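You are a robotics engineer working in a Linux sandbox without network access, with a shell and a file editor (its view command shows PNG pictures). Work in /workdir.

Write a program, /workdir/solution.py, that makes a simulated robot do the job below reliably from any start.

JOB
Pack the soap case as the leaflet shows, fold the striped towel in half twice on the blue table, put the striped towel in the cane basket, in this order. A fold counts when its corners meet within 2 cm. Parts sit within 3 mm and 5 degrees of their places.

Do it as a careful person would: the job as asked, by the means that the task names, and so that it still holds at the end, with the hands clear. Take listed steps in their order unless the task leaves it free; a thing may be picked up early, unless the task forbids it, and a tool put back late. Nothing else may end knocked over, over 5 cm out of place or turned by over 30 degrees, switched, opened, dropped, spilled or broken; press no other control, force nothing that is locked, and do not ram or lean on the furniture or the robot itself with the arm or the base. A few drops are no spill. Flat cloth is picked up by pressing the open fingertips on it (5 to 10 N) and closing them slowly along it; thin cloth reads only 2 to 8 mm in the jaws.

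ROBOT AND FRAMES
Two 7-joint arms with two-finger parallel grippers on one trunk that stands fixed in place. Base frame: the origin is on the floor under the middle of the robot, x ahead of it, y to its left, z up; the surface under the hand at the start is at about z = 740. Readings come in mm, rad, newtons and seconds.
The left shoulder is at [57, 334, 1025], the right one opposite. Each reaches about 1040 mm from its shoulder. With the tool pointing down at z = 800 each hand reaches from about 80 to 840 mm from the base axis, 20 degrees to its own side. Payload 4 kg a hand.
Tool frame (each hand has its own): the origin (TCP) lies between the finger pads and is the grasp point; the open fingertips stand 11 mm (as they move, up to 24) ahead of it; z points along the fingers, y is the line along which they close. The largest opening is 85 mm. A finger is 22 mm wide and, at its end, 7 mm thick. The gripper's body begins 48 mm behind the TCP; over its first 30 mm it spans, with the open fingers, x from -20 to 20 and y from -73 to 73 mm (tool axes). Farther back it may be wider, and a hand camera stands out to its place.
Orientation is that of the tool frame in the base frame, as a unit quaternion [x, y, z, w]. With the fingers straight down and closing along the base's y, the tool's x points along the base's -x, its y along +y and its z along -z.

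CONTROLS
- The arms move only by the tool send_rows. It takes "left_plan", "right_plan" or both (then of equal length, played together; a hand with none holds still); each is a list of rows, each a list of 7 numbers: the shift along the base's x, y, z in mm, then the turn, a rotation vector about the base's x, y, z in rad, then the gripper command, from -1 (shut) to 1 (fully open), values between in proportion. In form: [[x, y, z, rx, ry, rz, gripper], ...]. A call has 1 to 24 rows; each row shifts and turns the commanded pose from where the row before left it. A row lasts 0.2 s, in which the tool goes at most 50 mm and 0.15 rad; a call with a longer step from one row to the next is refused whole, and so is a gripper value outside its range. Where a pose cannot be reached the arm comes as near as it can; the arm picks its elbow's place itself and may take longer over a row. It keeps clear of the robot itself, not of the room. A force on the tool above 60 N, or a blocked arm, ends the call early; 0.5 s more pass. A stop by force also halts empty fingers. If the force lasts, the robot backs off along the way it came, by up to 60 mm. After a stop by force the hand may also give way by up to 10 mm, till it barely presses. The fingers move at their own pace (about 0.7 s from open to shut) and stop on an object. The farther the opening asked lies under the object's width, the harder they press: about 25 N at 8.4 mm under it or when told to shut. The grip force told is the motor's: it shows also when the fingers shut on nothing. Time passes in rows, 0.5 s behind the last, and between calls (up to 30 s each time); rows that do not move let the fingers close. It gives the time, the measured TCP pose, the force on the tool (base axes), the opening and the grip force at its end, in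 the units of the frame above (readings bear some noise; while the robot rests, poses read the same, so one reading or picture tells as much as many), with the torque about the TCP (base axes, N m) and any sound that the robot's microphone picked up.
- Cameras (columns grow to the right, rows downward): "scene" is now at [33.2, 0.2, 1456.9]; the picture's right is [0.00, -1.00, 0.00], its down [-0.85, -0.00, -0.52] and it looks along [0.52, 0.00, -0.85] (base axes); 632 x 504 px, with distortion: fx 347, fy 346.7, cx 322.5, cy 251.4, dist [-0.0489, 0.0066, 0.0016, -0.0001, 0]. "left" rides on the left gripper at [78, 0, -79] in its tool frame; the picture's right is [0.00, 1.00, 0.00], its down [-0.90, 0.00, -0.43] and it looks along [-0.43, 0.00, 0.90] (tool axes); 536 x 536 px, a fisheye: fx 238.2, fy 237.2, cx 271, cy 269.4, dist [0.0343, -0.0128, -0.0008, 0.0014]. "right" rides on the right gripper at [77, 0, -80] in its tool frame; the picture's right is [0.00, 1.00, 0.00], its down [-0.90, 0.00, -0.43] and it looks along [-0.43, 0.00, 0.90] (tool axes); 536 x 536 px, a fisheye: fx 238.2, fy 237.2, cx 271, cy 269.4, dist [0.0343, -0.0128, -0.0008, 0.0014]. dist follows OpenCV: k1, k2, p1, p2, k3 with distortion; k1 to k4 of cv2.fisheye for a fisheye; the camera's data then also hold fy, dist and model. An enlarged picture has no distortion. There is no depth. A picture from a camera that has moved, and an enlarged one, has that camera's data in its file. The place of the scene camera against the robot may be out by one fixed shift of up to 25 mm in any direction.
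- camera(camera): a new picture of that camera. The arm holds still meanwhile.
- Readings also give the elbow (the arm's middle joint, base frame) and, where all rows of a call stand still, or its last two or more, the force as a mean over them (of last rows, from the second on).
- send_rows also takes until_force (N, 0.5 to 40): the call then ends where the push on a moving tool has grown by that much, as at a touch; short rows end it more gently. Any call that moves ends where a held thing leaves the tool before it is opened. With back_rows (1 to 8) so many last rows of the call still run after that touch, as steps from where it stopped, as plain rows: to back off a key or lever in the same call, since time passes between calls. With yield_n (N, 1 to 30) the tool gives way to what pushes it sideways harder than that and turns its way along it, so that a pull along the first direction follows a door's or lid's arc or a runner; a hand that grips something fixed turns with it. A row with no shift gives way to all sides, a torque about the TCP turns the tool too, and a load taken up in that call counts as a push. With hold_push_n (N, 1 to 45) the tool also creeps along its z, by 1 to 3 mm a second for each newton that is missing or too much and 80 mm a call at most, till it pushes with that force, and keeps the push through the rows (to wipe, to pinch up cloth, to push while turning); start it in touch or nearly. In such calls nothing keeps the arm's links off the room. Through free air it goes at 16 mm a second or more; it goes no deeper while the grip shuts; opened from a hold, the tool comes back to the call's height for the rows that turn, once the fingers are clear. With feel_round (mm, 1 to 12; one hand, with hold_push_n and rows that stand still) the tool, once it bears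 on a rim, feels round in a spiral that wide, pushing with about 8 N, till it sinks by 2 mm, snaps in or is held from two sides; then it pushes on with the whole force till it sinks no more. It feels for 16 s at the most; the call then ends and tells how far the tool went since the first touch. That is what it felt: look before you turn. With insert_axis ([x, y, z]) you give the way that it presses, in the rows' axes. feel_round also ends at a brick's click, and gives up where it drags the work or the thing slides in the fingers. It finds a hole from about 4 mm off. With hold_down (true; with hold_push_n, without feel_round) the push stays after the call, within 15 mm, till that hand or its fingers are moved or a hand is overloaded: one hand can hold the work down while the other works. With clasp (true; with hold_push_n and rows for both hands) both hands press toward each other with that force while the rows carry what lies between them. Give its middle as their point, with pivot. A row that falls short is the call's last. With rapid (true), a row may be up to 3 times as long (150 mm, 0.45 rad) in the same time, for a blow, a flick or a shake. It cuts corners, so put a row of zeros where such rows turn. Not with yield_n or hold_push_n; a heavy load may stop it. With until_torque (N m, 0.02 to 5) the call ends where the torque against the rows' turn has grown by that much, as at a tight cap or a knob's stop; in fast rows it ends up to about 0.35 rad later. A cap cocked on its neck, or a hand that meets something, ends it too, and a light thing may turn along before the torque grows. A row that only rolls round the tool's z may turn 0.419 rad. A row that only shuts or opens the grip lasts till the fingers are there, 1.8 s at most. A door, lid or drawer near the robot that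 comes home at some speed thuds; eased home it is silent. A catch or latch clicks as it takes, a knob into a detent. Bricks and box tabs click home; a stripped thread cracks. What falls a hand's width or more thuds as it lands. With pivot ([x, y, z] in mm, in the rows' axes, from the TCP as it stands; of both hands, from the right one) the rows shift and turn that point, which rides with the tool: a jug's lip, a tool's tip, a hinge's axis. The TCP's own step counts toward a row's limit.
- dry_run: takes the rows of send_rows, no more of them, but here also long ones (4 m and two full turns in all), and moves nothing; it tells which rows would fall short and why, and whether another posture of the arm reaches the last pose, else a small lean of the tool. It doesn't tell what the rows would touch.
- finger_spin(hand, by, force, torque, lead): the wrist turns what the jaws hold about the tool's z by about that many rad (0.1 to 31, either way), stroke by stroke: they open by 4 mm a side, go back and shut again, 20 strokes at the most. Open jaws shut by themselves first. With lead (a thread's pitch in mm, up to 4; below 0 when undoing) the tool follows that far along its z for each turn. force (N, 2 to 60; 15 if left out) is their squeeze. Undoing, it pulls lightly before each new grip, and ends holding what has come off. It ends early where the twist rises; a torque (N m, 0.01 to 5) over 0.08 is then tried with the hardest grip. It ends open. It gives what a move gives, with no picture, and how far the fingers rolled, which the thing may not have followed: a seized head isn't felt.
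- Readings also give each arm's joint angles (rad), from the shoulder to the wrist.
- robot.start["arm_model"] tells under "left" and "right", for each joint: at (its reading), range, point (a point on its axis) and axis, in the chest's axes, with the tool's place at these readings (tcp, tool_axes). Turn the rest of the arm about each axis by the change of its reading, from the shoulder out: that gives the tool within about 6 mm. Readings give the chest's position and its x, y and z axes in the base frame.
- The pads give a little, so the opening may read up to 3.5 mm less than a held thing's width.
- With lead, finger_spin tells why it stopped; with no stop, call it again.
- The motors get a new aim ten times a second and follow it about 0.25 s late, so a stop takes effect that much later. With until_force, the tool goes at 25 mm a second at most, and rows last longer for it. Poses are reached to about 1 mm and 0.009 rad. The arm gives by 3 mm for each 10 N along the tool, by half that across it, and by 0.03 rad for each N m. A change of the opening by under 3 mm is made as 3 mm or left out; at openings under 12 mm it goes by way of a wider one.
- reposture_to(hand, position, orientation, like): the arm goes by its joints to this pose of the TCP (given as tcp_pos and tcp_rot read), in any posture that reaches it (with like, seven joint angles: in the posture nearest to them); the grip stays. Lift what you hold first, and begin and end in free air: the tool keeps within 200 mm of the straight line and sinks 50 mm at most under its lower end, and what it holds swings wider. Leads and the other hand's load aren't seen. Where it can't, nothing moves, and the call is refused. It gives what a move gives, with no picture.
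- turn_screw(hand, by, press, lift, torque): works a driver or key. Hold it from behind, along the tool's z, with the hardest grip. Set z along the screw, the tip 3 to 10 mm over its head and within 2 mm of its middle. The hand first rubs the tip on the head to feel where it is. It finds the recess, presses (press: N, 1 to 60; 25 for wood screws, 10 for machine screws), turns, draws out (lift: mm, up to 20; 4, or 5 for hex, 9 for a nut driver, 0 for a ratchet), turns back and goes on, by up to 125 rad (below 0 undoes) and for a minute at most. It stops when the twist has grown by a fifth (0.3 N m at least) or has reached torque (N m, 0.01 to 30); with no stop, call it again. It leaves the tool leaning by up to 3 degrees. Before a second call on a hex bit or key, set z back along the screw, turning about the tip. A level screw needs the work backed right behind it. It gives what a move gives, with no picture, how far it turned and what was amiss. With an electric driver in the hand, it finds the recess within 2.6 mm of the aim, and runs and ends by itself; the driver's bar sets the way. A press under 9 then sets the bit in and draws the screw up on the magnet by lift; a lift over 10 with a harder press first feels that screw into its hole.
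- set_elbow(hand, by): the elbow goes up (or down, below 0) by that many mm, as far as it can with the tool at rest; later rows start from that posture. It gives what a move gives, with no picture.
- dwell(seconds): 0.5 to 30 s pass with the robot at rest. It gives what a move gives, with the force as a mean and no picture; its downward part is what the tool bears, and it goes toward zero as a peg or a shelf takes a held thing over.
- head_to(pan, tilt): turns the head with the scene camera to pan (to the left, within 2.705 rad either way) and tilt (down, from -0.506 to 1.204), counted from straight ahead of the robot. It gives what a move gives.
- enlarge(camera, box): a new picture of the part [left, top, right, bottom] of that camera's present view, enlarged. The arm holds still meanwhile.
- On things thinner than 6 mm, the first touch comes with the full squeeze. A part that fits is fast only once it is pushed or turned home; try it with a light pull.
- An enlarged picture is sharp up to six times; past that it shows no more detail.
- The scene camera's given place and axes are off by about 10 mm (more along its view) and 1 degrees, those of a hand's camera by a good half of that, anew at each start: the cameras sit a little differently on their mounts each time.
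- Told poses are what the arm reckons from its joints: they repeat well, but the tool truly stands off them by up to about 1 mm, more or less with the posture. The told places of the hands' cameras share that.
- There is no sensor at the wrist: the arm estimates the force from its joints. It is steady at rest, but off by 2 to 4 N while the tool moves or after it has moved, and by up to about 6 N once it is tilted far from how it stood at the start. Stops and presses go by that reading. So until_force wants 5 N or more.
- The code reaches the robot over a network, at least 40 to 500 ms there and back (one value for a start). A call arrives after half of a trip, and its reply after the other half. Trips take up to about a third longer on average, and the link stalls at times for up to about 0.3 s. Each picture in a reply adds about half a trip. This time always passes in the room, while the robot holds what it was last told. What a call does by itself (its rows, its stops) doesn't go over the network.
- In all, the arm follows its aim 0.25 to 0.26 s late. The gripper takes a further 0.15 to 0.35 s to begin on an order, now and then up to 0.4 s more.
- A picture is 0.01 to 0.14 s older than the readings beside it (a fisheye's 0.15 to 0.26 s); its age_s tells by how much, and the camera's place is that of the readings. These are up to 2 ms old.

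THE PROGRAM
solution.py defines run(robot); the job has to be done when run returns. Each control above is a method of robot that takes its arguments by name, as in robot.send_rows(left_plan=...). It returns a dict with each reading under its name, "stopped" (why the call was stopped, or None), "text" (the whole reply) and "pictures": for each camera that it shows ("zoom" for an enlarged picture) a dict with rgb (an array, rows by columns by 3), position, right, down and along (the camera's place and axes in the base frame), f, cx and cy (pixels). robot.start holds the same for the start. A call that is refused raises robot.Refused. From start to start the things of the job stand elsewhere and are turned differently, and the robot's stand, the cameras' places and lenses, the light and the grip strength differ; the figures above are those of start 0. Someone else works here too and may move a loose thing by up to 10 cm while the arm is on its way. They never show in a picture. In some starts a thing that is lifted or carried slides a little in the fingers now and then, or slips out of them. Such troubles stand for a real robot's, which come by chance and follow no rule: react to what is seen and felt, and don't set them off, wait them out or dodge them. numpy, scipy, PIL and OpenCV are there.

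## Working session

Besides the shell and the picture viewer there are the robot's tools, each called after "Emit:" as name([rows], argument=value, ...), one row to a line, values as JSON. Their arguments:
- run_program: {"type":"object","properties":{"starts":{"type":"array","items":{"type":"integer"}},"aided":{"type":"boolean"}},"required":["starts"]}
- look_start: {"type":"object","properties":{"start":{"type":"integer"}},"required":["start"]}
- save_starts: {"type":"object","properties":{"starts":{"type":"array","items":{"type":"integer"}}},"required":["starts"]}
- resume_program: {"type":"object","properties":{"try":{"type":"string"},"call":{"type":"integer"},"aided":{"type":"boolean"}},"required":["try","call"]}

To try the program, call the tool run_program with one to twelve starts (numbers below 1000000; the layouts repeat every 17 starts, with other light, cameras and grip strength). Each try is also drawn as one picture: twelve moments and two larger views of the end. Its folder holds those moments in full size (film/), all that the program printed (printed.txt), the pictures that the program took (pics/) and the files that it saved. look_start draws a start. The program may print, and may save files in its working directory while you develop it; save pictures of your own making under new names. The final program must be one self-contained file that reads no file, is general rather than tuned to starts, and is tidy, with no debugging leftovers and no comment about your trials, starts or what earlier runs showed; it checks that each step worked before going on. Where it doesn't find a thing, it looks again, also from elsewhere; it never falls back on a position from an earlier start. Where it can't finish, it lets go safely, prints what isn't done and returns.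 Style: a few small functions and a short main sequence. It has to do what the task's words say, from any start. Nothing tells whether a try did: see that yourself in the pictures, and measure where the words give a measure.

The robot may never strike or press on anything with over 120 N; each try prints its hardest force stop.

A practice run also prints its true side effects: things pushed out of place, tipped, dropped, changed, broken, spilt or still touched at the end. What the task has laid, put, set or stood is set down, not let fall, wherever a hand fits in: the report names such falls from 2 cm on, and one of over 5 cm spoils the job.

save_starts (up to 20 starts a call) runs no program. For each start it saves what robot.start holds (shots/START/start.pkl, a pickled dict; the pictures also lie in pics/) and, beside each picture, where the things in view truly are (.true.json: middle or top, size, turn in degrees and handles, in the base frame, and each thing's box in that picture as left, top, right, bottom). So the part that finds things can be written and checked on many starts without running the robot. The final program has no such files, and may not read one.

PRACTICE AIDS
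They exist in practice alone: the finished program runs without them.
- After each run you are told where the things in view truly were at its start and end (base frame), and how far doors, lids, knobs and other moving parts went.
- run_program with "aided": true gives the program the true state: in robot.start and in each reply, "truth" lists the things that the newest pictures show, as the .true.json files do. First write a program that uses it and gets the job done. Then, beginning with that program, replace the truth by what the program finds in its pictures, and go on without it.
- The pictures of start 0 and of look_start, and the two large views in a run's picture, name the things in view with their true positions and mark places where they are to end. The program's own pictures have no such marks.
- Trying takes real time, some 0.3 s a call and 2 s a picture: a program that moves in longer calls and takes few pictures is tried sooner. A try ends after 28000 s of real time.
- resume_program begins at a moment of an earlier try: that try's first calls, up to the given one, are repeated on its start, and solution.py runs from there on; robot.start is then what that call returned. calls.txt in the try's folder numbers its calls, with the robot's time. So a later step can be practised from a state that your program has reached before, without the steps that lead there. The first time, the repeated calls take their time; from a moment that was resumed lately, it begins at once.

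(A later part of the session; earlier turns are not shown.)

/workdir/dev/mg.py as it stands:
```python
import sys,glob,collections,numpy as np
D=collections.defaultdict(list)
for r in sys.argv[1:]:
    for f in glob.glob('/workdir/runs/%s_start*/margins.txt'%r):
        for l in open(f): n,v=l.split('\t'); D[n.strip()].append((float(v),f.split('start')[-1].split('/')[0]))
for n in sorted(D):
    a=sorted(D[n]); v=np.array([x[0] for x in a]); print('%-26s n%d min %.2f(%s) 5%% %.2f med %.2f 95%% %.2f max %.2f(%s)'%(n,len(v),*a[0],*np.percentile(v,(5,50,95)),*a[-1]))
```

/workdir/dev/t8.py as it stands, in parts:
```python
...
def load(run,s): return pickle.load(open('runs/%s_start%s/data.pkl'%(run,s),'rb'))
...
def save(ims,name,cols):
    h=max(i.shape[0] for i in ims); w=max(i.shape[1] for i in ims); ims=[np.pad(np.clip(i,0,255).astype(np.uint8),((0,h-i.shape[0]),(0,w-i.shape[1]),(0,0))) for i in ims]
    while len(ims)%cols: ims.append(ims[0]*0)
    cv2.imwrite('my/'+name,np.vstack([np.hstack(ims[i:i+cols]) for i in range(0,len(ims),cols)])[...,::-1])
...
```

Emit:
run_program(starts=[5724,5725,5726,5727,5728,5729,5730,5731,5732,5733,5734,5735])

```text
start 5724: the program ran to its end; ended at 406 s after 214 calls; force stops 0; side effects: none; picture: runs/069_start5724/film.png
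truly, at the start (base frame, mm): copper soap case middle [561.0, 268.0, 756.0], turned -88.0 degrees; soap strainer middle [438.0, 326.0, 761.0], turned -87.0 degrees; laurel soap middle [561.0, 397.0, 757.0], turned -87.0 degrees; rose soap middle [515.0, 510.0, 757.0], turned -37.0 degrees; pumice stone middle [653.0, 439.0, 757.0], turned -3.0 degrees; henna pot middle [718.0, 461.0, 757.0], turned -87.0 degrees; copper case lid middle [671.0, 265.0, 769.0], turned -89.0 degrees; striped towel middle [604.0, -62.0, 741.0], its own corners [[438.0, 128.0, 741.0], [485.0, -270.0, 741.0], [761.0, -247.0, 741.0], [714.0, 151.0, 741.0]], 100% lying open; blue table top [700.0, -20.0, 740.0], turned -90.0 degrees; hamam basket top [653.0, -432.0, 745.0], turned -103.0 degrees; cane basket middle [653.0, -432.0, 760.0], turned -103.0 degrees
truly, at the end (base frame, mm): copper soap case middle [565.0, 264.0, 756.0], turned -88.0 degrees; soap strainer middle [566.0, 264.0, 765.0], turned -88.0 degrees; laurel soap middle [564.0, 325.0, 767.0], turned -88.0 degrees; copper case lid middle [566.0, 263.0, 791.0], turned -88.0 degrees; striped towel middle [658.0, -434.0, 750.0], its own corners [[573.0, -348.0, 746.0], [579.0, -356.0, 751.0], [577.0, -349.0, 748.0], [574.0, -358.0, 748.0]], 27% lying open; hamam basket top [653.0, -432.0, 745.0], turned -103.0 degrees; cane basket middle [653.0, -432.0, 760.0], turned -103.0 degrees
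Trying again: the pumice stone has slipped out.
The job is done.

start 5725: the program ran to its end; ended at 421 s after 215 calls; force stops 0; side effects: none; picture: runs/069_start5725/film.png
truly, at the start (base frame, mm): copper soap case middle [553.0, 304.0, 756.0], turned -85.0 degrees; soap strainer middle [430.0, 349.0, 761.0], turned -88.0 degrees; laurel soap middle [607.0, 453.0, 757.0], turned 169.0 degrees; rose soap middle [679.0, 471.0, 757.0], turned -117.0 degrees; pumice stone middle [594.0, 540.0, 757.0], turned -21.0 degrees; henna pot middle [511.0, 464.0, 757.0], turned 57.0 degrees; copper case lid middle [670.0, 315.0, 769.0], turned -90.0 degrees; striped towel middle [594.0, -16.0, 741.0], its own corners [[430.0, 176.0, 741.0], [473.0, -223.0, 741.0], [749.0, -203.0, 741.0], [706.0, 195.0, 741.0]], 100% lying open; blue table top [700.0, 30.0, 740.0], turned -90.0 degrees; hamam basket top [562.0, -390.0, 745.0], turned -71.0 degrees
truly, at the end (base frame, mm): copper soap case middle [556.0, 302.0, 756.0], turned -85.0 degrees; soap strainer middle [556.0, 302.0, 765.0], turned -85.0 degrees; laurel soap middle [552.0, 364.0, 767.0], turned 95.0 degrees; henna pot middle [562.0, 239.0, 767.0], turned 52.0 degrees; copper case lid middle [557.0, 301.0, 791.0], turned -85.0 degrees; striped towel middle [561.0, -385.0, 750.0], its own corners [[444.0, -357.0, 746.0], [456.0, -360.0, 751.0], [450.0, -355.0, 749.0], [449.0, -368.0, 748.0]], 27% lying open; hamam basket top [562.0, -390.0, 745.0], turned -71.0 degrees; cane basket middle [562.0, -390.0, 760.0], turned -71.0 degrees
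Trying again: the henna pot is not in the jaws.
The job is done.

start 5726: the program ran to its end; ended at 376 s after 196 calls; force stops 0; side effects: none; picture: runs/069_start5726/film.png
truly, at the start (base frame, mm): copper soap case middle [592.0, 254.0, 756.0], turned -84.0 degrees; soap strainer middle [454.0, 246.0, 761.0], turned -87.0 degrees; laurel soap middle [557.0, 419.0, 757.0], turned 50.0 degrees; rose soap middle [572.0, 507.0, 757.0], turned -144.0 degrees; pumice stone middle [659.0, 467.0, 757.0], turned 88.0 degrees; henna pot middle [437.0, 391.0, 757.0], turned 78.0 degrees; copper case lid middle [754.0, 284.0, 769.0], turned -83.0 degrees; striped towel middle [599.0, -44.0, 741.0], its own corners [[452.0, 162.0, 741.0], [460.0, -239.0, 741.0], [737.0, -244.0, 741.0], [729.0, 157.0, 741.0]], 100% lying open; blue table top [750.0, -20.0, 740.0], turned -90.0 degrees; hamam basket top [732.0, -414.0, 745.0], turned -101.0 degrees
truly, at the end (base frame, mm): copper soap case middle [595.0, 251.0, 756.0], turned -85.0 degrees; soap strainer middle [595.0, 251.0, 765.0], turned -84.0 degrees; laurel soap middle [589.0, 313.0, 767.0], turned 96.0 degrees; copper case lid middle [596.0, 252.0, 791.0], turned -85.0 degrees; striped towel middle [739.0, -411.0, 749.0], its own corners [[653.0, -328.0, 746.0], [657.0, -337.0, 750.0], [656.0, -330.0, 748.0], [653.0, -337.0, 748.0]], 27% lying open; hamam basket top [732.0, -414.0, 745.0], turned -101.0 degrees; cane basket middle [732.0, -414.0, 760.0], turned -101.0 degrees
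Trying again: the laurel soap is not in the jaws.
The job is done.

start 5727: the program ran to its end; ended at 393 s after 216 calls; force stops 0; side effects: none; picture: runs/069_start5727/film.png
truly, at the start (base frame, mm): copper soap case middle [604.0, 310.0, 756.0], turned -89.0 degrees; soap strainer middle [493.0, 261.0, 761.0], turned -92.0 degrees; laurel soap middle [717.0, 521.0, 757.0], turned 150.0 degrees; rose soap middle [499.0, 386.0, 757.0], turned -113.0 degrees; pumice stone middle [774.0, 414.0, 757.0], turned 88.0 degrees; henna pot middle [572.0, 513.0, 757.0], turned -79.0 degrees; copper case lid middle [748.0, 261.0, 769.0], turned -89.0 degrees; striped towel middle [652.0, -54.0, 741.0], its own corners [[501.0, 149.0, 741.0], [517.0, -252.0, 741.0], [794.0, -252.0, 741.0], [778.0, 149.0, 741.0]], 100% lying open; blue table top [750.0, -20.0, 740.0], turned -90.0 degrees; hamam basket top [651.0, -405.0, 745.0], turned -101.0 degrees
truly, at the end (base frame, mm): copper soap case middle [608.0, 306.0, 756.0], turned -89.0 degrees; soap strainer middle [608.0, 307.0, 765.0], turned -89.0 degrees; rose soap middle [608.0, 329.0, 767.0], turned -89.0 degrees; copper case lid middle [608.0, 306.0, 791.0], turned -89.0 degrees; striped towel middle [656.0, -397.0, 750.0], its own corners [[567.0, -322.0, 746.0], [577.0, -323.0, 751.0], [573.0, -314.0, 749.0], [567.0, -328.0, 748.0]], 26% lying open; hamam basket top [651.0, -405.0, 745.0], turned -101.0 degrees; cane basket middle [651.0, -405.0, 760.0], turned -101.0 degrees
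Trying again: the laurel soap has slipped out.
The job is done.

start 5728: the program ran to its end; ended at 370 s after 200 calls; force stops 0; side effects: none; picture: runs/069_start5728/film.png
truly, at the start (base frame, mm): copper soap case middle [591.0, 302.0, 756.0], turned -89.0 degrees; soap strainer middle [437.0, 235.0, 761.0], turned 119.0 degrees; laurel soap middle [458.0, 396.0, 757.0], turned 101.0 degrees; rose soap middle [537.0, 437.0, 757.0], turned 122.0 degrees; pumice stone middle [455.0, 482.0, 757.0], turned 86.0 degrees; henna pot middle [618.0, 509.0, 757.0], turned -173.0 degrees; copper case lid middle [708.0, 363.0, 769.0], turned -80.0 degrees; striped towel middle [586.0, -70.0, 741.0], its own corners [[445.0, 139.0, 741.0], [443.0, -262.0, 741.0], [720.0, -274.0, 741.0], [722.0, 127.0, 741.0]], 100% lying open; blue table top [700.0, -20.0, 740.0], turned -90.0 degrees; hamam basket top [576.0, -428.0, 745.0], turned -91.0 degrees
truly, at the end (base frame, mm): copper soap case middle [596.0, 300.0, 756.0], turned -90.0 degrees; soap strainer middle [596.0, 299.0, 765.0], turned 90.0 degrees; rose soap middle [596.0, 320.0, 767.0], turned 90.0 degrees; copper case lid middle [596.0, 299.0, 791.0], turned -90.0 degrees; striped towel middle [580.0, -421.0, 750.0], its own corners [[481.0, -352.0, 746.0], [489.0, -361.0, 751.0], [484.0, -354.0, 749.0], [482.0, -363.0, 748.0]], 26% lying open; hamam basket top [576.0, -428.0, 745.0], turned -91.0 degrees; cane basket middle [576.0, -428.0, 760.0], turned -91.0 degrees
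Trying again: the lid lies askew in the jaws.
The job is done.

start 5729: the program ran to its end; ended at 343 s after 188 calls; force stops 0; side effects: none; picture: runs/069_start5729/film.png
truly, at the start (base frame, mm): copper soap case middle [551.0, 253.0, 756.0], turned -86.0 degrees; soap strainer middle [434.0, 226.0, 761.0], turned -87.0 degrees; laurel soap middle [609.0, 495.0, 757.0], turned 88.0 degrees; rose soap middle [688.0, 474.0, 757.0], turned 161.0 degrees; pumice stone middle [716.0, 380.0, 757.0], turned -65.0 degrees; henna pot middle [366.0, 207.0, 757.0], turned 81.0 degrees; copper case lid middle [733.0, 247.0, 769.0], turned -90.0 degrees; striped towel middle [547.0, -65.0, 741.0], its own corners [[410.0, 145.0, 748.0], [401.0, -255.0, 741.0], [678.0, -271.0, 741.0], [686.0, 130.0, 741.0]], 100% lying open; blue table top [700.0, -20.0, 740.0], turned -90.0 degrees; hamam basket top [604.0, -418.0, 745.0], turned -89.0 degrees; cane basket middle [604.0, -418.0, 760.0], turned -89.0 degrees
truly, at the end (base frame, mm): copper soap case middle [554.0, 249.0, 756.0], turned -86.0 degrees; soap strainer middle [555.0, 249.0, 765.0], turned -86.0 degrees; copper case lid middle [555.0, 248.0, 791.0], turned -86.0 degrees; striped towel middle [608.0, -420.0, 750.0], its own corners [[508.0, -349.0, 746.0], [516.0, -364.0, 751.0], [511.0, -356.0, 749.0], [511.0, -358.0, 748.0]], 26% lying open; hamam basket top [604.0, -418.0, 745.0], turned -89.0 degrees; cane basket middle [604.0, -418.0, 760.0], turned -89.0 degrees
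The job is done.

start 5730: the program ran to its end; ended at 392 s after 224 calls; force stops 0; side effects: none; picture: runs/069_start5730/film.png
truly, at the start (base frame, mm): copper soap case middle [564.0, 273.0, 756.0], turned -94.0 degrees; soap strainer middle [435.0, 306.0, 761.0], turned -103.0 degrees; laurel soap middle [773.0, 286.0, 757.0], turned 14.0 degrees; rose soap middle [566.0, 430.0, 757.0], turned -101.0 degrees; pumice stone middle [734.0, 440.0, 757.0], turned 49.0 degrees; henna pot middle [675.0, 502.0, 757.0], turned -1.0 degrees; copper case lid middle [678.0, 273.0, 769.0], turned -85.0 degrees; striped towel middle [596.0, -67.0, 741.0], its own corners [[427.0, 121.0, 741.0], [480.0, -276.0, 741.0], [756.0, -250.0, 741.0], [703.0, 147.0, 741.0]], 100% lying open; blue table top [700.0, -20.0, 740.0], turned -90.0 degrees; hamam basket top [542.0, -417.0, 745.0], turned -85.0 degrees; cane basket middle [542.0, -417.0, 760.0], turned -85.0 degrees; leaflet middle [914.0, 295.0, 873.0], turned -92.0 degrees
truly, at the end (base frame, mm): copper soap case middle [567.0, 269.0, 756.0], turned -94.0 degrees; soap strainer middle [567.0, 269.0, 765.0], turned -94.0 degrees; rose soap middle [568.0, 292.0, 767.0], turned -93.0 degrees; copper case lid middle [567.0, 268.0, 791.0], turned -94.0 degrees; striped towel middle [534.0, -406.0, 750.0], its own corners [[430.0, -347.0, 746.0], [437.0, -356.0, 751.0], [434.0, -347.0, 749.0], [432.0, -356.0, 748.0]], 26% lying open; hamam basket top [542.0, -418.0, 745.0], turned -85.0 degrees; cane basket middle [542.0, -418.0, 760.0], turned -85.0 degrees
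Trying again: the strainer has slipped out.
Trying again: the lid has slipped out.
The job is done.

start 5731: the program ran to its end; ended at 334 s after 179 calls; force stops 0; side effects: none; picture: runs/069_start5731/film.png
truly, at the start (base frame, mm): copper soap case middle [592.0, 217.0, 756.0], turned -88.0 degrees; soap strainer middle [460.0, 210.0, 761.0], turned -83.0 degrees; laurel soap middle [662.0, 383.0, 757.0], turned -109.0 degrees; rose soap middle [531.0, 425.0, 757.0], turned -54.0 degrees; pumice stone middle [444.0, 364.0, 757.0], turned 18.0 degrees; henna pot middle [701.0, 440.0, 757.0], turned 90.0 degrees; copper case lid middle [752.0, 269.0, 769.0], turned -87.0 degrees; striped towel middle [599.0, -119.0, 741.0], its own corners [[448.0, 84.0, 741.0], [464.0, -317.0, 741.0], [742.0, -316.0, 741.0], [725.0, 85.0, 741.0]], 100% lying open; blue table top [750.0, -70.0, 740.0], turned -90.0 degrees; hamam basket top [655.0, -466.0, 745.0], turned -81.0 degrees; cane basket middle [655.0, -466.0, 760.0], turned -81.0 degrees
truly, at the end (base frame, mm): copper soap case middle [596.0, 214.0, 756.0], turned -88.0 degrees; soap strainer middle [597.0, 214.0, 765.0], turned -88.0 degrees; rose soap middle [597.0, 236.0, 767.0], turned -88.0 degrees; copper case lid middle [597.0, 214.0, 791.0], turned -88.0 degrees; striped towel middle [647.0, -461.0, 750.0], its own corners [[542.0, -402.0, 746.0], [549.0, -412.0, 751.0], [543.0, -407.0, 749.0], [544.0, -412.0, 748.0]], 27% lying open; hamam basket top [655.0, -466.0, 745.0], turned -81.0 degrees; cane basket middle [655.0, -466.0, 760.0], turned -81.0 degrees
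The job is done.

start 5732: the program ran to its end; ended at 371 s after 193 calls; force stops 0; side effects: none; picture: runs/069_start5732/film.png
truly, at the start (base frame, mm): copper soap case middle [598.0, 331.0, 756.0], turned -93.0 degrees; soap strainer middle [463.0, 303.0, 761.0], turned 115.0 degrees; laurel soap middle [531.0, 466.0, 757.0], turned -72.0 degrees; rose soap middle [513.0, 555.0, 757.0], turned -40.0 degrees; pumice stone middle [610.0, 552.0, 757.0], turned 90.0 degrees; henna pot middle [443.0, 484.0, 757.0], turned 111.0 degrees; copper case lid middle [746.0, 337.0, 769.0], turned -100.0 degrees; striped towel middle [653.0, -6.0, 741.0], its own corners [[502.0, 197.0, 741.0], [518.0, -204.0, 741.0], [796.0, -203.0, 741.0], [779.0, 198.0, 741.0]], 100% lying open; blue table top [750.0, 30.0, 740.0], turned -90.0 degrees; hamam basket top [573.0, -345.0, 745.0], turned -84.0 degrees
truly, at the end (base frame, mm): copper soap case middle [602.0, 335.0, 756.0], turned -93.0 degrees; soap strainer middle [602.0, 335.0, 765.0], turned 87.0 degrees; laurel soap middle [605.0, 397.0, 767.0], turned -93.0 degrees; rose soap middle [603.0, 357.0, 767.0], turned -94.0 degrees; pumice stone middle [601.0, 310.0, 767.0], turned 76.0 degrees; henna pot middle [599.0, 271.0, 767.0], turned 96.0 degrees; copper case lid middle [602.0, 335.0, 791.0], turned -93.0 degrees; striped towel middle [579.0, -346.0, 753.0], its own corners [[474.0, -289.0, 746.0], [483.0, -299.0, 752.0], [477.0, -295.0, 750.0], [476.0, -298.0, 748.0]], 26% lying open; hamam basket top [573.0, -345.0, 745.0], turned -84.0 degrees; cane basket middle [573.0, -345.0, 760.0], turned -84.0 degrees
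The job is done.

start 5733: the program ran to its end; ended at 388 s after 181 calls; force stops 0; side effects: none; picture: runs/069_start5733/film.png
truly, at the start (base frame, mm): copper soap case middle [604.0, 452.0, 756.0], turned -171.0 degrees; soap strainer middle [535.0, 155.0, 761.0], turned 7.0 degrees; laurel soap middle [531.0, 298.0, 757.0], turned -133.0 degrees; rose soap middle [756.0, 441.0, 757.0], turned 122.0 degrees; pumice stone middle [808.0, 344.0, 757.0], turned -121.0 degrees; henna pot middle [732.0, 341.0, 757.0], turned 23.0 degrees; copper case lid middle [719.0, 194.0, 769.0], turned 88.0 degrees; striped towel middle [620.0, -111.0, 741.0], its own corners [[466.0, 90.0, 741.0], [488.0, -311.0, 741.0], [765.0, -306.0, 741.0], [743.0, 95.0, 741.0]], 100% lying open; blue table top [750.0, -70.0, 740.0], turned -90.0 degrees; hamam basket top [683.0, -460.0, 745.0], turned -87.0 degrees
truly, at the end (base frame, mm): copper soap case middle [608.0, 455.0, 756.0], turned -170.0 degrees; soap strainer middle [608.0, 456.0, 765.0], turned 10.0 degrees; laurel soap middle [669.0, 466.0, 767.0], turned 9.0 degrees; rose soap middle [629.0, 461.0, 767.0], turned -171.0 degrees; henna pot middle [546.0, 445.0, 767.0], turned 155.0 degrees; copper case lid middle [608.0, 456.0, 791.0], turned -170.0 degrees; striped towel middle [682.0, -455.0, 750.0], its own corners [[582.0, -390.0, 746.0], [589.0, -396.0, 751.0], [587.0, -387.0, 749.0], [584.0, -398.0, 748.0]], 27% lying open; hamam basket top [683.0, -460.0, 745.0], turned -87.0 degrees; cane basket middle [683.0, -460.0, 760.0], turned -87.0 degrees
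The job is done.

start 5734: the program ran to its end; ended at 469 s after 215 calls; force stops 0; side effects: none; picture: runs/069_start5734/film.png
truly, at the start (base frame, mm): copper soap case middle [550.0, 194.0, 756.0], turned 87.0 degrees; soap strainer middle [416.0, 240.0, 761.0], turned -97.0 degrees; laurel soap middle [443.0, 425.0, 757.0], turned -107.0 degrees; rose soap middle [628.0, 340.0, 757.0], turned -164.0 degrees; pumice stone middle [716.0, 350.0, 757.0], turned -43.0 degrees; henna pot middle [512.0, 373.0, 757.0], turned 172.0 degrees; copper case lid middle [685.0, 169.0, 769.0], turned -70.0 degrees; striped towel middle [536.0, -146.0, 741.0], its own corners [[374.0, 48.0, 741.0], [412.0, -351.0, 741.0], [689.0, -335.0, 741.0], [649.0, 63.0, 741.0]], 100% lying open; blue table top [700.0, -120.0, 740.0], turned -90.0 degrees; hamam basket top [624.0, -521.0, 745.0], turned -67.0 degrees; cane basket middle [624.0, -521.0, 760.0], turned -67.0 degrees
truly, at the end (base frame, mm): copper soap case middle [555.0, 190.0, 756.0], turned 87.0 degrees; soap strainer middle [555.0, 190.0, 765.0], turned -93.0 degrees; laurel soap middle [558.0, 251.0, 767.0], turned -93.0 degrees; rose soap middle [557.0, 212.0, 767.0], turned -93.0 degrees; pumice stone middle [554.0, 165.0, 767.0], turned -15.0 degrees; henna pot middle [551.0, 126.0, 767.0], turned 157.0 degrees; copper case lid middle [555.0, 189.0, 791.0], turned -93.0 degrees; striped towel middle [621.0, -507.0, 750.0], its own corners [[503.0, -486.0, 746.0], [513.0, -489.0, 751.0], [506.0, -483.0, 749.0], [511.0, -494.0, 748.0]], 27% lying open; blue table top [700.0, -120.0, 740.0], turned -90.0 degrees; hamam basket top [624.0, -521.0, 745.0], turned -67.0 degrees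; cane basket middle [624.0, -521.0, 760.0], turned -67.0 degrees
The job is done.

start 5735: the program ran to its end; ended at 317 s after 180 calls; force stops 0; side effects: none; picture: runs/069_start5735/film.png
truly, at the start (base frame, mm): copper soap case middle [564.0, 241.0, 756.0], turned -85.0 degrees; soap strainer middle [410.0, 264.0, 761.0], turned -81.0 degrees; laurel soap middle [720.0, 509.0, 757.0], turned 87.0 degrees; rose soap middle [678.0, 423.0, 757.0], turned 146.0 degrees; pumice stone middle [522.0, 394.0, 757.0], turned 14.0 degrees; henna pot middle [439.0, 457.0, 757.0], turned 161.0 degrees; copper case lid middle [727.0, 264.0, 769.0], turned -77.0 degrees; striped towel middle [563.0, -69.0, 741.0], its own corners [[407.0, 130.0, 741.0], [433.0, -270.0, 741.0], [710.0, -263.0, 741.0], [685.0, 137.0, 741.0]], 100% lying open; blue table top [700.0, -20.0, 740.0], turned -90.0 degrees; hamam basket top [618.0, -430.0, 745.0], turned -64.0 degrees; cane basket middle [618.0, -430.0, 760.0], turned -64.0 degrees
truly, at the end (base frame, mm): copper soap case middle [568.0, 238.0, 756.0], turned -85.0 degrees; soap strainer middle [568.0, 237.0, 765.0], turned -85.0 degrees; pumice stone middle [571.0, 212.0, 767.0], turned 6.0 degrees; copper case lid middle [569.0, 237.0, 791.0], turned -85.0 degrees; striped towel middle [625.0, -430.0, 752.0], its own corners [[509.0, -419.0, 746.0], [515.0, -414.0, 750.0], [509.0, -412.0, 748.0], [514.0, -423.0, 748.0]], 26% lying open; hamam basket top [618.0, -430.0, 745.0], turned -64.0 degrees; cane basket middle [618.0, -430.0, 760.0], turned -64.0 degrees
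The job is done.
```

```bash
cd /workdir; python3 dev/mg.py 069
```

```text
case met                   n75 min 0.61(5734) 5% 0.68 med 0.91 95% 1.00 max 1.00(5735)
edge inside                n2535 min 0.16(5735) 5% 0.43 med 0.49 95% 0.50 max 0.50(5735)
edge step                  n2535 min -0.02(5732) 5% 0.16 med 0.47 95% 0.53 max 0.59(5730)
edges towel                n20 min 16.00(5724) 5% 16.00 med 16.00 95% 16.00 max 16.00(5735)
edges towel folded once    n12 min 15.00(5726) 5% 15.55 med 16.00 95% 16.00 max 16.00(5735)
edges towel folded twice   n24 min 16.00(5724) 5% 16.00 med 16.00 95% 16.00 max 16.00(5735)
four                       n12 min 4.00(5725) 5% 4.00 med 4.35 95% 4.49 max 4.60(5733)
incase henna pot           n15 min 1.86(5733) 5% 1.87 med 1.93 95% 1.95 max 1.95(5734)
incase laurel soap         n14 min 1.76(5726) 5% 1.76 med 1.92 95% 1.95 max 1.95(5735)
incase pumice stone        n15 min 1.53(5733) 5% 1.56 med 1.63 95% 1.75 max 1.77(5732)
incase rose soap           n14 min 1.69(5734) 5% 1.81 med 1.95 95% 1.96 max 1.97(5735)
inhand henna pot           n12 min 0.61(5729) 5% 0.61 med 0.67 95% 0.86 max 0.97(5730)
inhand laurel soap         n12 min 0.37(5725) 5% 0.48 med 0.84 95% 0.92 max 0.94(5724)
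inhand lid                 n13 min 0.25(5728) 5% 0.34 med 0.68 95% 0.97 max 0.98(5726)
inhand pumice stone        n12 min 0.45(5727) 5% 0.45 med 0.71 95% 0.91 max 0.93(5724)
inhand rose soap           n12 min 0.41(5735) 5% 0.45 med 0.68 95% 0.82 max 0.82(5730)
inhand strainer            n12 min 1.00(5724) 5% 1.00 med 1.00 95% 1.00 max 1.00(5735)
inside                     n12 min 0.71(5734) 5% 0.71 med 0.76 95% 0.79 max 0.79(5730)
lid met                    n14 min 0.50(5730) 5% 0.52 med 0.88 95% 1.00 max 1.00(5725)
lid pitch                  n14 min 0.00(5729) 5% 0.00 med 0.00 95% 0.05 max 0.13(5728)
lid z                      n14 min -1.58(5730) 5% -1.15 med -0.48 95% 6.88 max 10.78(5730)
measure henna pot          n14 min 0.51(5734) 5% 0.56 med 0.69 95% 0.83 max 0.89(5731)
measure laurel soap        n16 min 0.69(5724) 5% 0.82 med 0.98 95% 1.00 max 1.00(5735)
measure lid                n16 min 0.38(5728) 5% 0.38 med 0.84 95% 0.90 max 0.98(5729)
measure pumice stone       n14 min 0.51(5725) 5% 0.55 med 0.70 95% 0.85 max 0.86(5726)
measure rose soap          n14 min 0.78(5725) 5% 0.89 med 1.00 95% 1.00 max 1.00(5734)
measure soap case          n70 min 0.76(5729) 5% 0.90 med 0.99 95% 1.00 max 1.00(5735)
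measure strainer           n49 min 0.46(5729) 5% 0.48 med 0.75 95% 0.99 max 1.00(5724)
misplaced henna pot        n15 min 0.00(5732) 5% 0.12 med 0.24 95% 0.60 max 0.60(5729)
misplaced laurel soap      n14 min 0.06(5734) 5% 0.07 med 0.23 95% 1.19 max 2.36(5725)
misplaced lid              n12 min 0.00(5727) 5% 0.00 med 0.00 95% 0.00 max 0.00(5726)
misplaced pumice stone     n15 min 0.00(5729) 5% 0.00 med 0.33 95% 0.93 max 1.17(5725)
misplaced rose soap        n14 min 0.05(5726) 5% 0.11 med 0.25 95% 0.57 max 0.57(5724)
misplaced strainer         n12 min 0.02(5729) 5% 0.03 med 0.07 95% 0.14 max 0.17(5725)
mount                      n12 min 0.08(5726) 5% 0.08 med 0.11 95% 0.13 max 0.13(5731)
outside                    n12 min 0.00(5724) 5% 0.00 med 0.00 95% 0.00 max 0.00(5735)
overhang                   n12 min 33.69(5724) 5% 33.74 med 36.16 95% 37.42 max 37.44(5725)
rim                        n12 min 8.59(5728) 5% 9.18 med 9.82 95% 10.00 max 10.04(5730)
size towel                 n20 min 0.39(5729) 5% 0.55 med 0.89 95% 4.22 max 11.96(5734)
size towel folded once     n12 min 0.30(5733) 5% 0.42 med 0.82 95% 2.14 max 2.93(5734)
size towel folded twice    n24 min 0.28(5732) 5% 0.46 med 1.92 95% 3.08 max 3.43(5733)
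spot basket                n28 min 1.04(5732) 5% 1.11 med 1.20 95% 1.32 max 1.32(5726)
spot henna pot             n42 min 0.75(5725) 5% 0.86 med 1.10 95% 1.24 max 1.27(5731)
spot laurel soap           n51 min 0.92(5727) 5% 0.92 med 1.24 95% 1.39 max 1.40(5733)
spot lid                   n51 min 0.92(5734) 5% 1.05 med 1.25 95% 1.33 max 1.35(5730)
spot pumice stone          n48 min 0.77(5727) 5% 0.79 med 1.14 95% 1.24 max 1.29(5733)
spot rose soap             n49 min 0.77(5734) 5% 0.90 med 1.22 95% 1.39 max 1.41(5726)
spot soap case             n105 min 0.96(5733) 5% 1.02 med 1.17 95% 1.25 max 1.28(5728)
spot strainer              n84 min 0.76(5727) 5% 0.79 med 1.24 95% 1.30 max 1.31(5731)
spot towel                 n20 min 1.06(5734) 5% 1.11 med 1.23 95% 1.27 max 1.27(5730)
spot towel folded once     n12 min 1.06(5734) 5% 1.11 med 1.21 95% 1.23 max 1.24(5729)
spot towel folded twice    n24 min 1.08(5734) 5% 1.11 med 1.27 95% 1.33 max 1.34(5727)
stripe                     n24 min 0.06(5726) 5% 0.07 med 0.08 95% 0.09 max 0.09(5735)
sunk                       n12 min -10.04(5730) 5% -10.00 med -9.74 95% -9.24 max -8.89(5728)
table edge                 n12 min 0.87(5730) 5% 0.94 med 1.00 95% 1.00 max 1.00(5735)
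under lid apart            n14 min 0.15(5728) 5% 0.17 med 0.56 95% 1.17 max 1.30(5728)
under lid met              n14 min 0.92(5734) 5% 0.92 med 1.00 95% 1.00 max 1.00(5735)
```

```bash
cd /workdir; tail -12 runs/069_start5734/log.txt | cut -c1-150; echo; grep -n -A12 "pick lid" runs/069_start5728/log.txt | cut -c1-150 | head -24; grep -l "towel has moved\|basket again .* \[" runs/0[56]*/log.txt runs/06*/printed.txt | tr '\n' ' '
cat > dev/t35.py <<'E'
exec(open('dev/t8.py').read())
D=load('069','5734'); K=[k for k in D if 'find_cloth' in k['tag']][:2]
D=load('069','5728'); K+=[k for k in D if 'aim' in k['tag'] and 'find_case' not in k['tag'] and 'locate' not in k['tag']][-2:]
save([k['pic']['rgb'] for k in K],'a1.png',2)
E
python3 dev/t35.py
```

```text
   grip 79.2 28.4 [-0.2  0.1  1.4]
   case under lid [-0.   0.2] 0.92
   in hand [-0.4  0.   0. ] [ 0.  0. -0.] 0.68 
   rim 9.7 [-0.9 -1. ] []
   sunk -9.5 [0.8 0.4]
   lid [ 0.2  2.  -0.5] pitch 0.5 met 0.90
   => lid [0. 0. 0.] 0.0 
  seen towel 1.11 size [285. 389.] n16
   pinch (2.4, 29.0) (2.4, 28.9)
   pinch (2.4, 26.2) (3.1, 28.7)
   overhang 37 turned 0.14
   inside 0.71 0

49:161 pick lid 
50-   grip 79.2 30.8 [-0.9 -0.6 -0.7]
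51-   case under lid [ 0.1 -0.1] 1.0
52-   in hand [-0.5  0.   0. ] [0. 0. 0.] 0.25 
53-TROUBLE the lid lies askew in the jaws
54-181 case soap case  moved[-0.2  0.1] -0.01
55-   lid [-0.8  0.6  4.8] pitch 7.3 met 0.53
56-   => lid None False 
57:195 pick lid 
58-   grip 79.2 30.7 [0.4 0.4 0.5]
59-   case under lid [-1.2 -0.6] 0.98
60-   in hand [ 0.5 -0.  -0. ] [-0.  0.  0.] 0.49 
61-   rim 8.6 [0.  0.2] []
62-   sunk -8.9 [ 0.6 -0.1]
63-   lid [-0.3  0.1 -0.5] pitch 0.1 met 0.86
64-   => lid [-0.  0.  0.] 0.0 
65-   pinch (2.4, 30.8) (2.4, 30.9)
66-   pinch (2.0, 31.0) (4.1, 7.3)
67-   overhang 35 turned 0.06
68-   inside 0.78 0
runs/056_start3744/log.txt runs/063_start4965/log.txt runs/068_start5719/printed.txt 
```

View /workdir/my/a1.png

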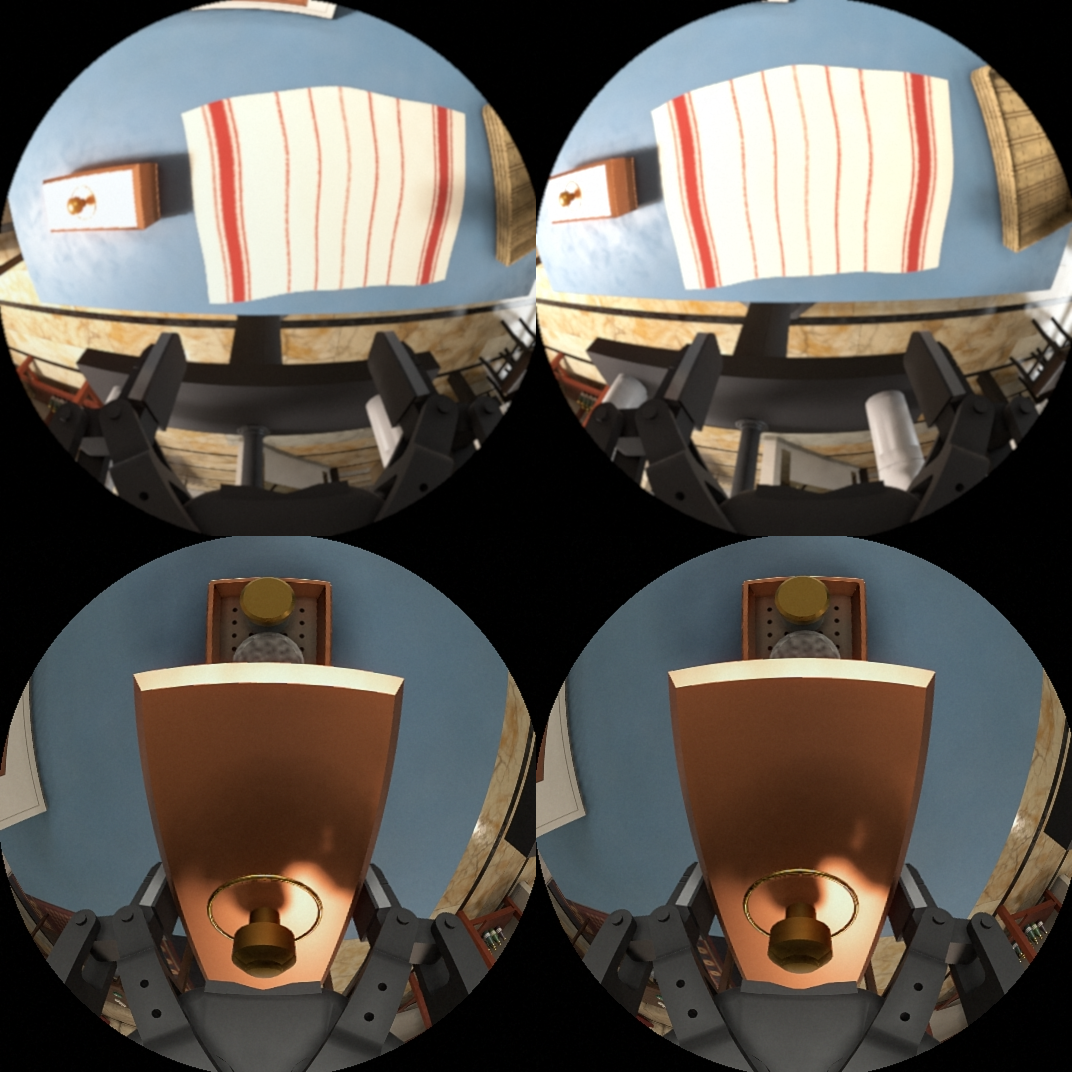

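```bash
cd /workdir && cat dev/final.sh && cat dev/build.sh && wc -l src/*.py
```

```text
#!/bin/bash
cd /workdir; cat src/[a-z]_*.py | grep -v '# dev$' | python3 -c "
import re,sys
print(re.sub(r'\n{4,}','\n\n\n',sys.stdin.read()).strip())" > solution.py; python3 -c "exec(open('solution.py').read())"; python3 -m pyflakes solution.py 2>&1 | head; wc solution.py
#!/bin/bash
# dev build: sources + dev tools + given files (the last one defines main/run)
cd /workdir; cat src/[a-z]_*.py dev/devtools.py dev/tw2.py $@ > solution.py; python3 -c "exec(open('solution.py').read())"
   85 src/a_head.py
  321 src/b_vision.py
  148 src/c_motion.py
  383 src/d_case.py
  100 src/e_cloth.py
  311 src/f_towel.py
   28 src/z_main.py
 1376 total
```

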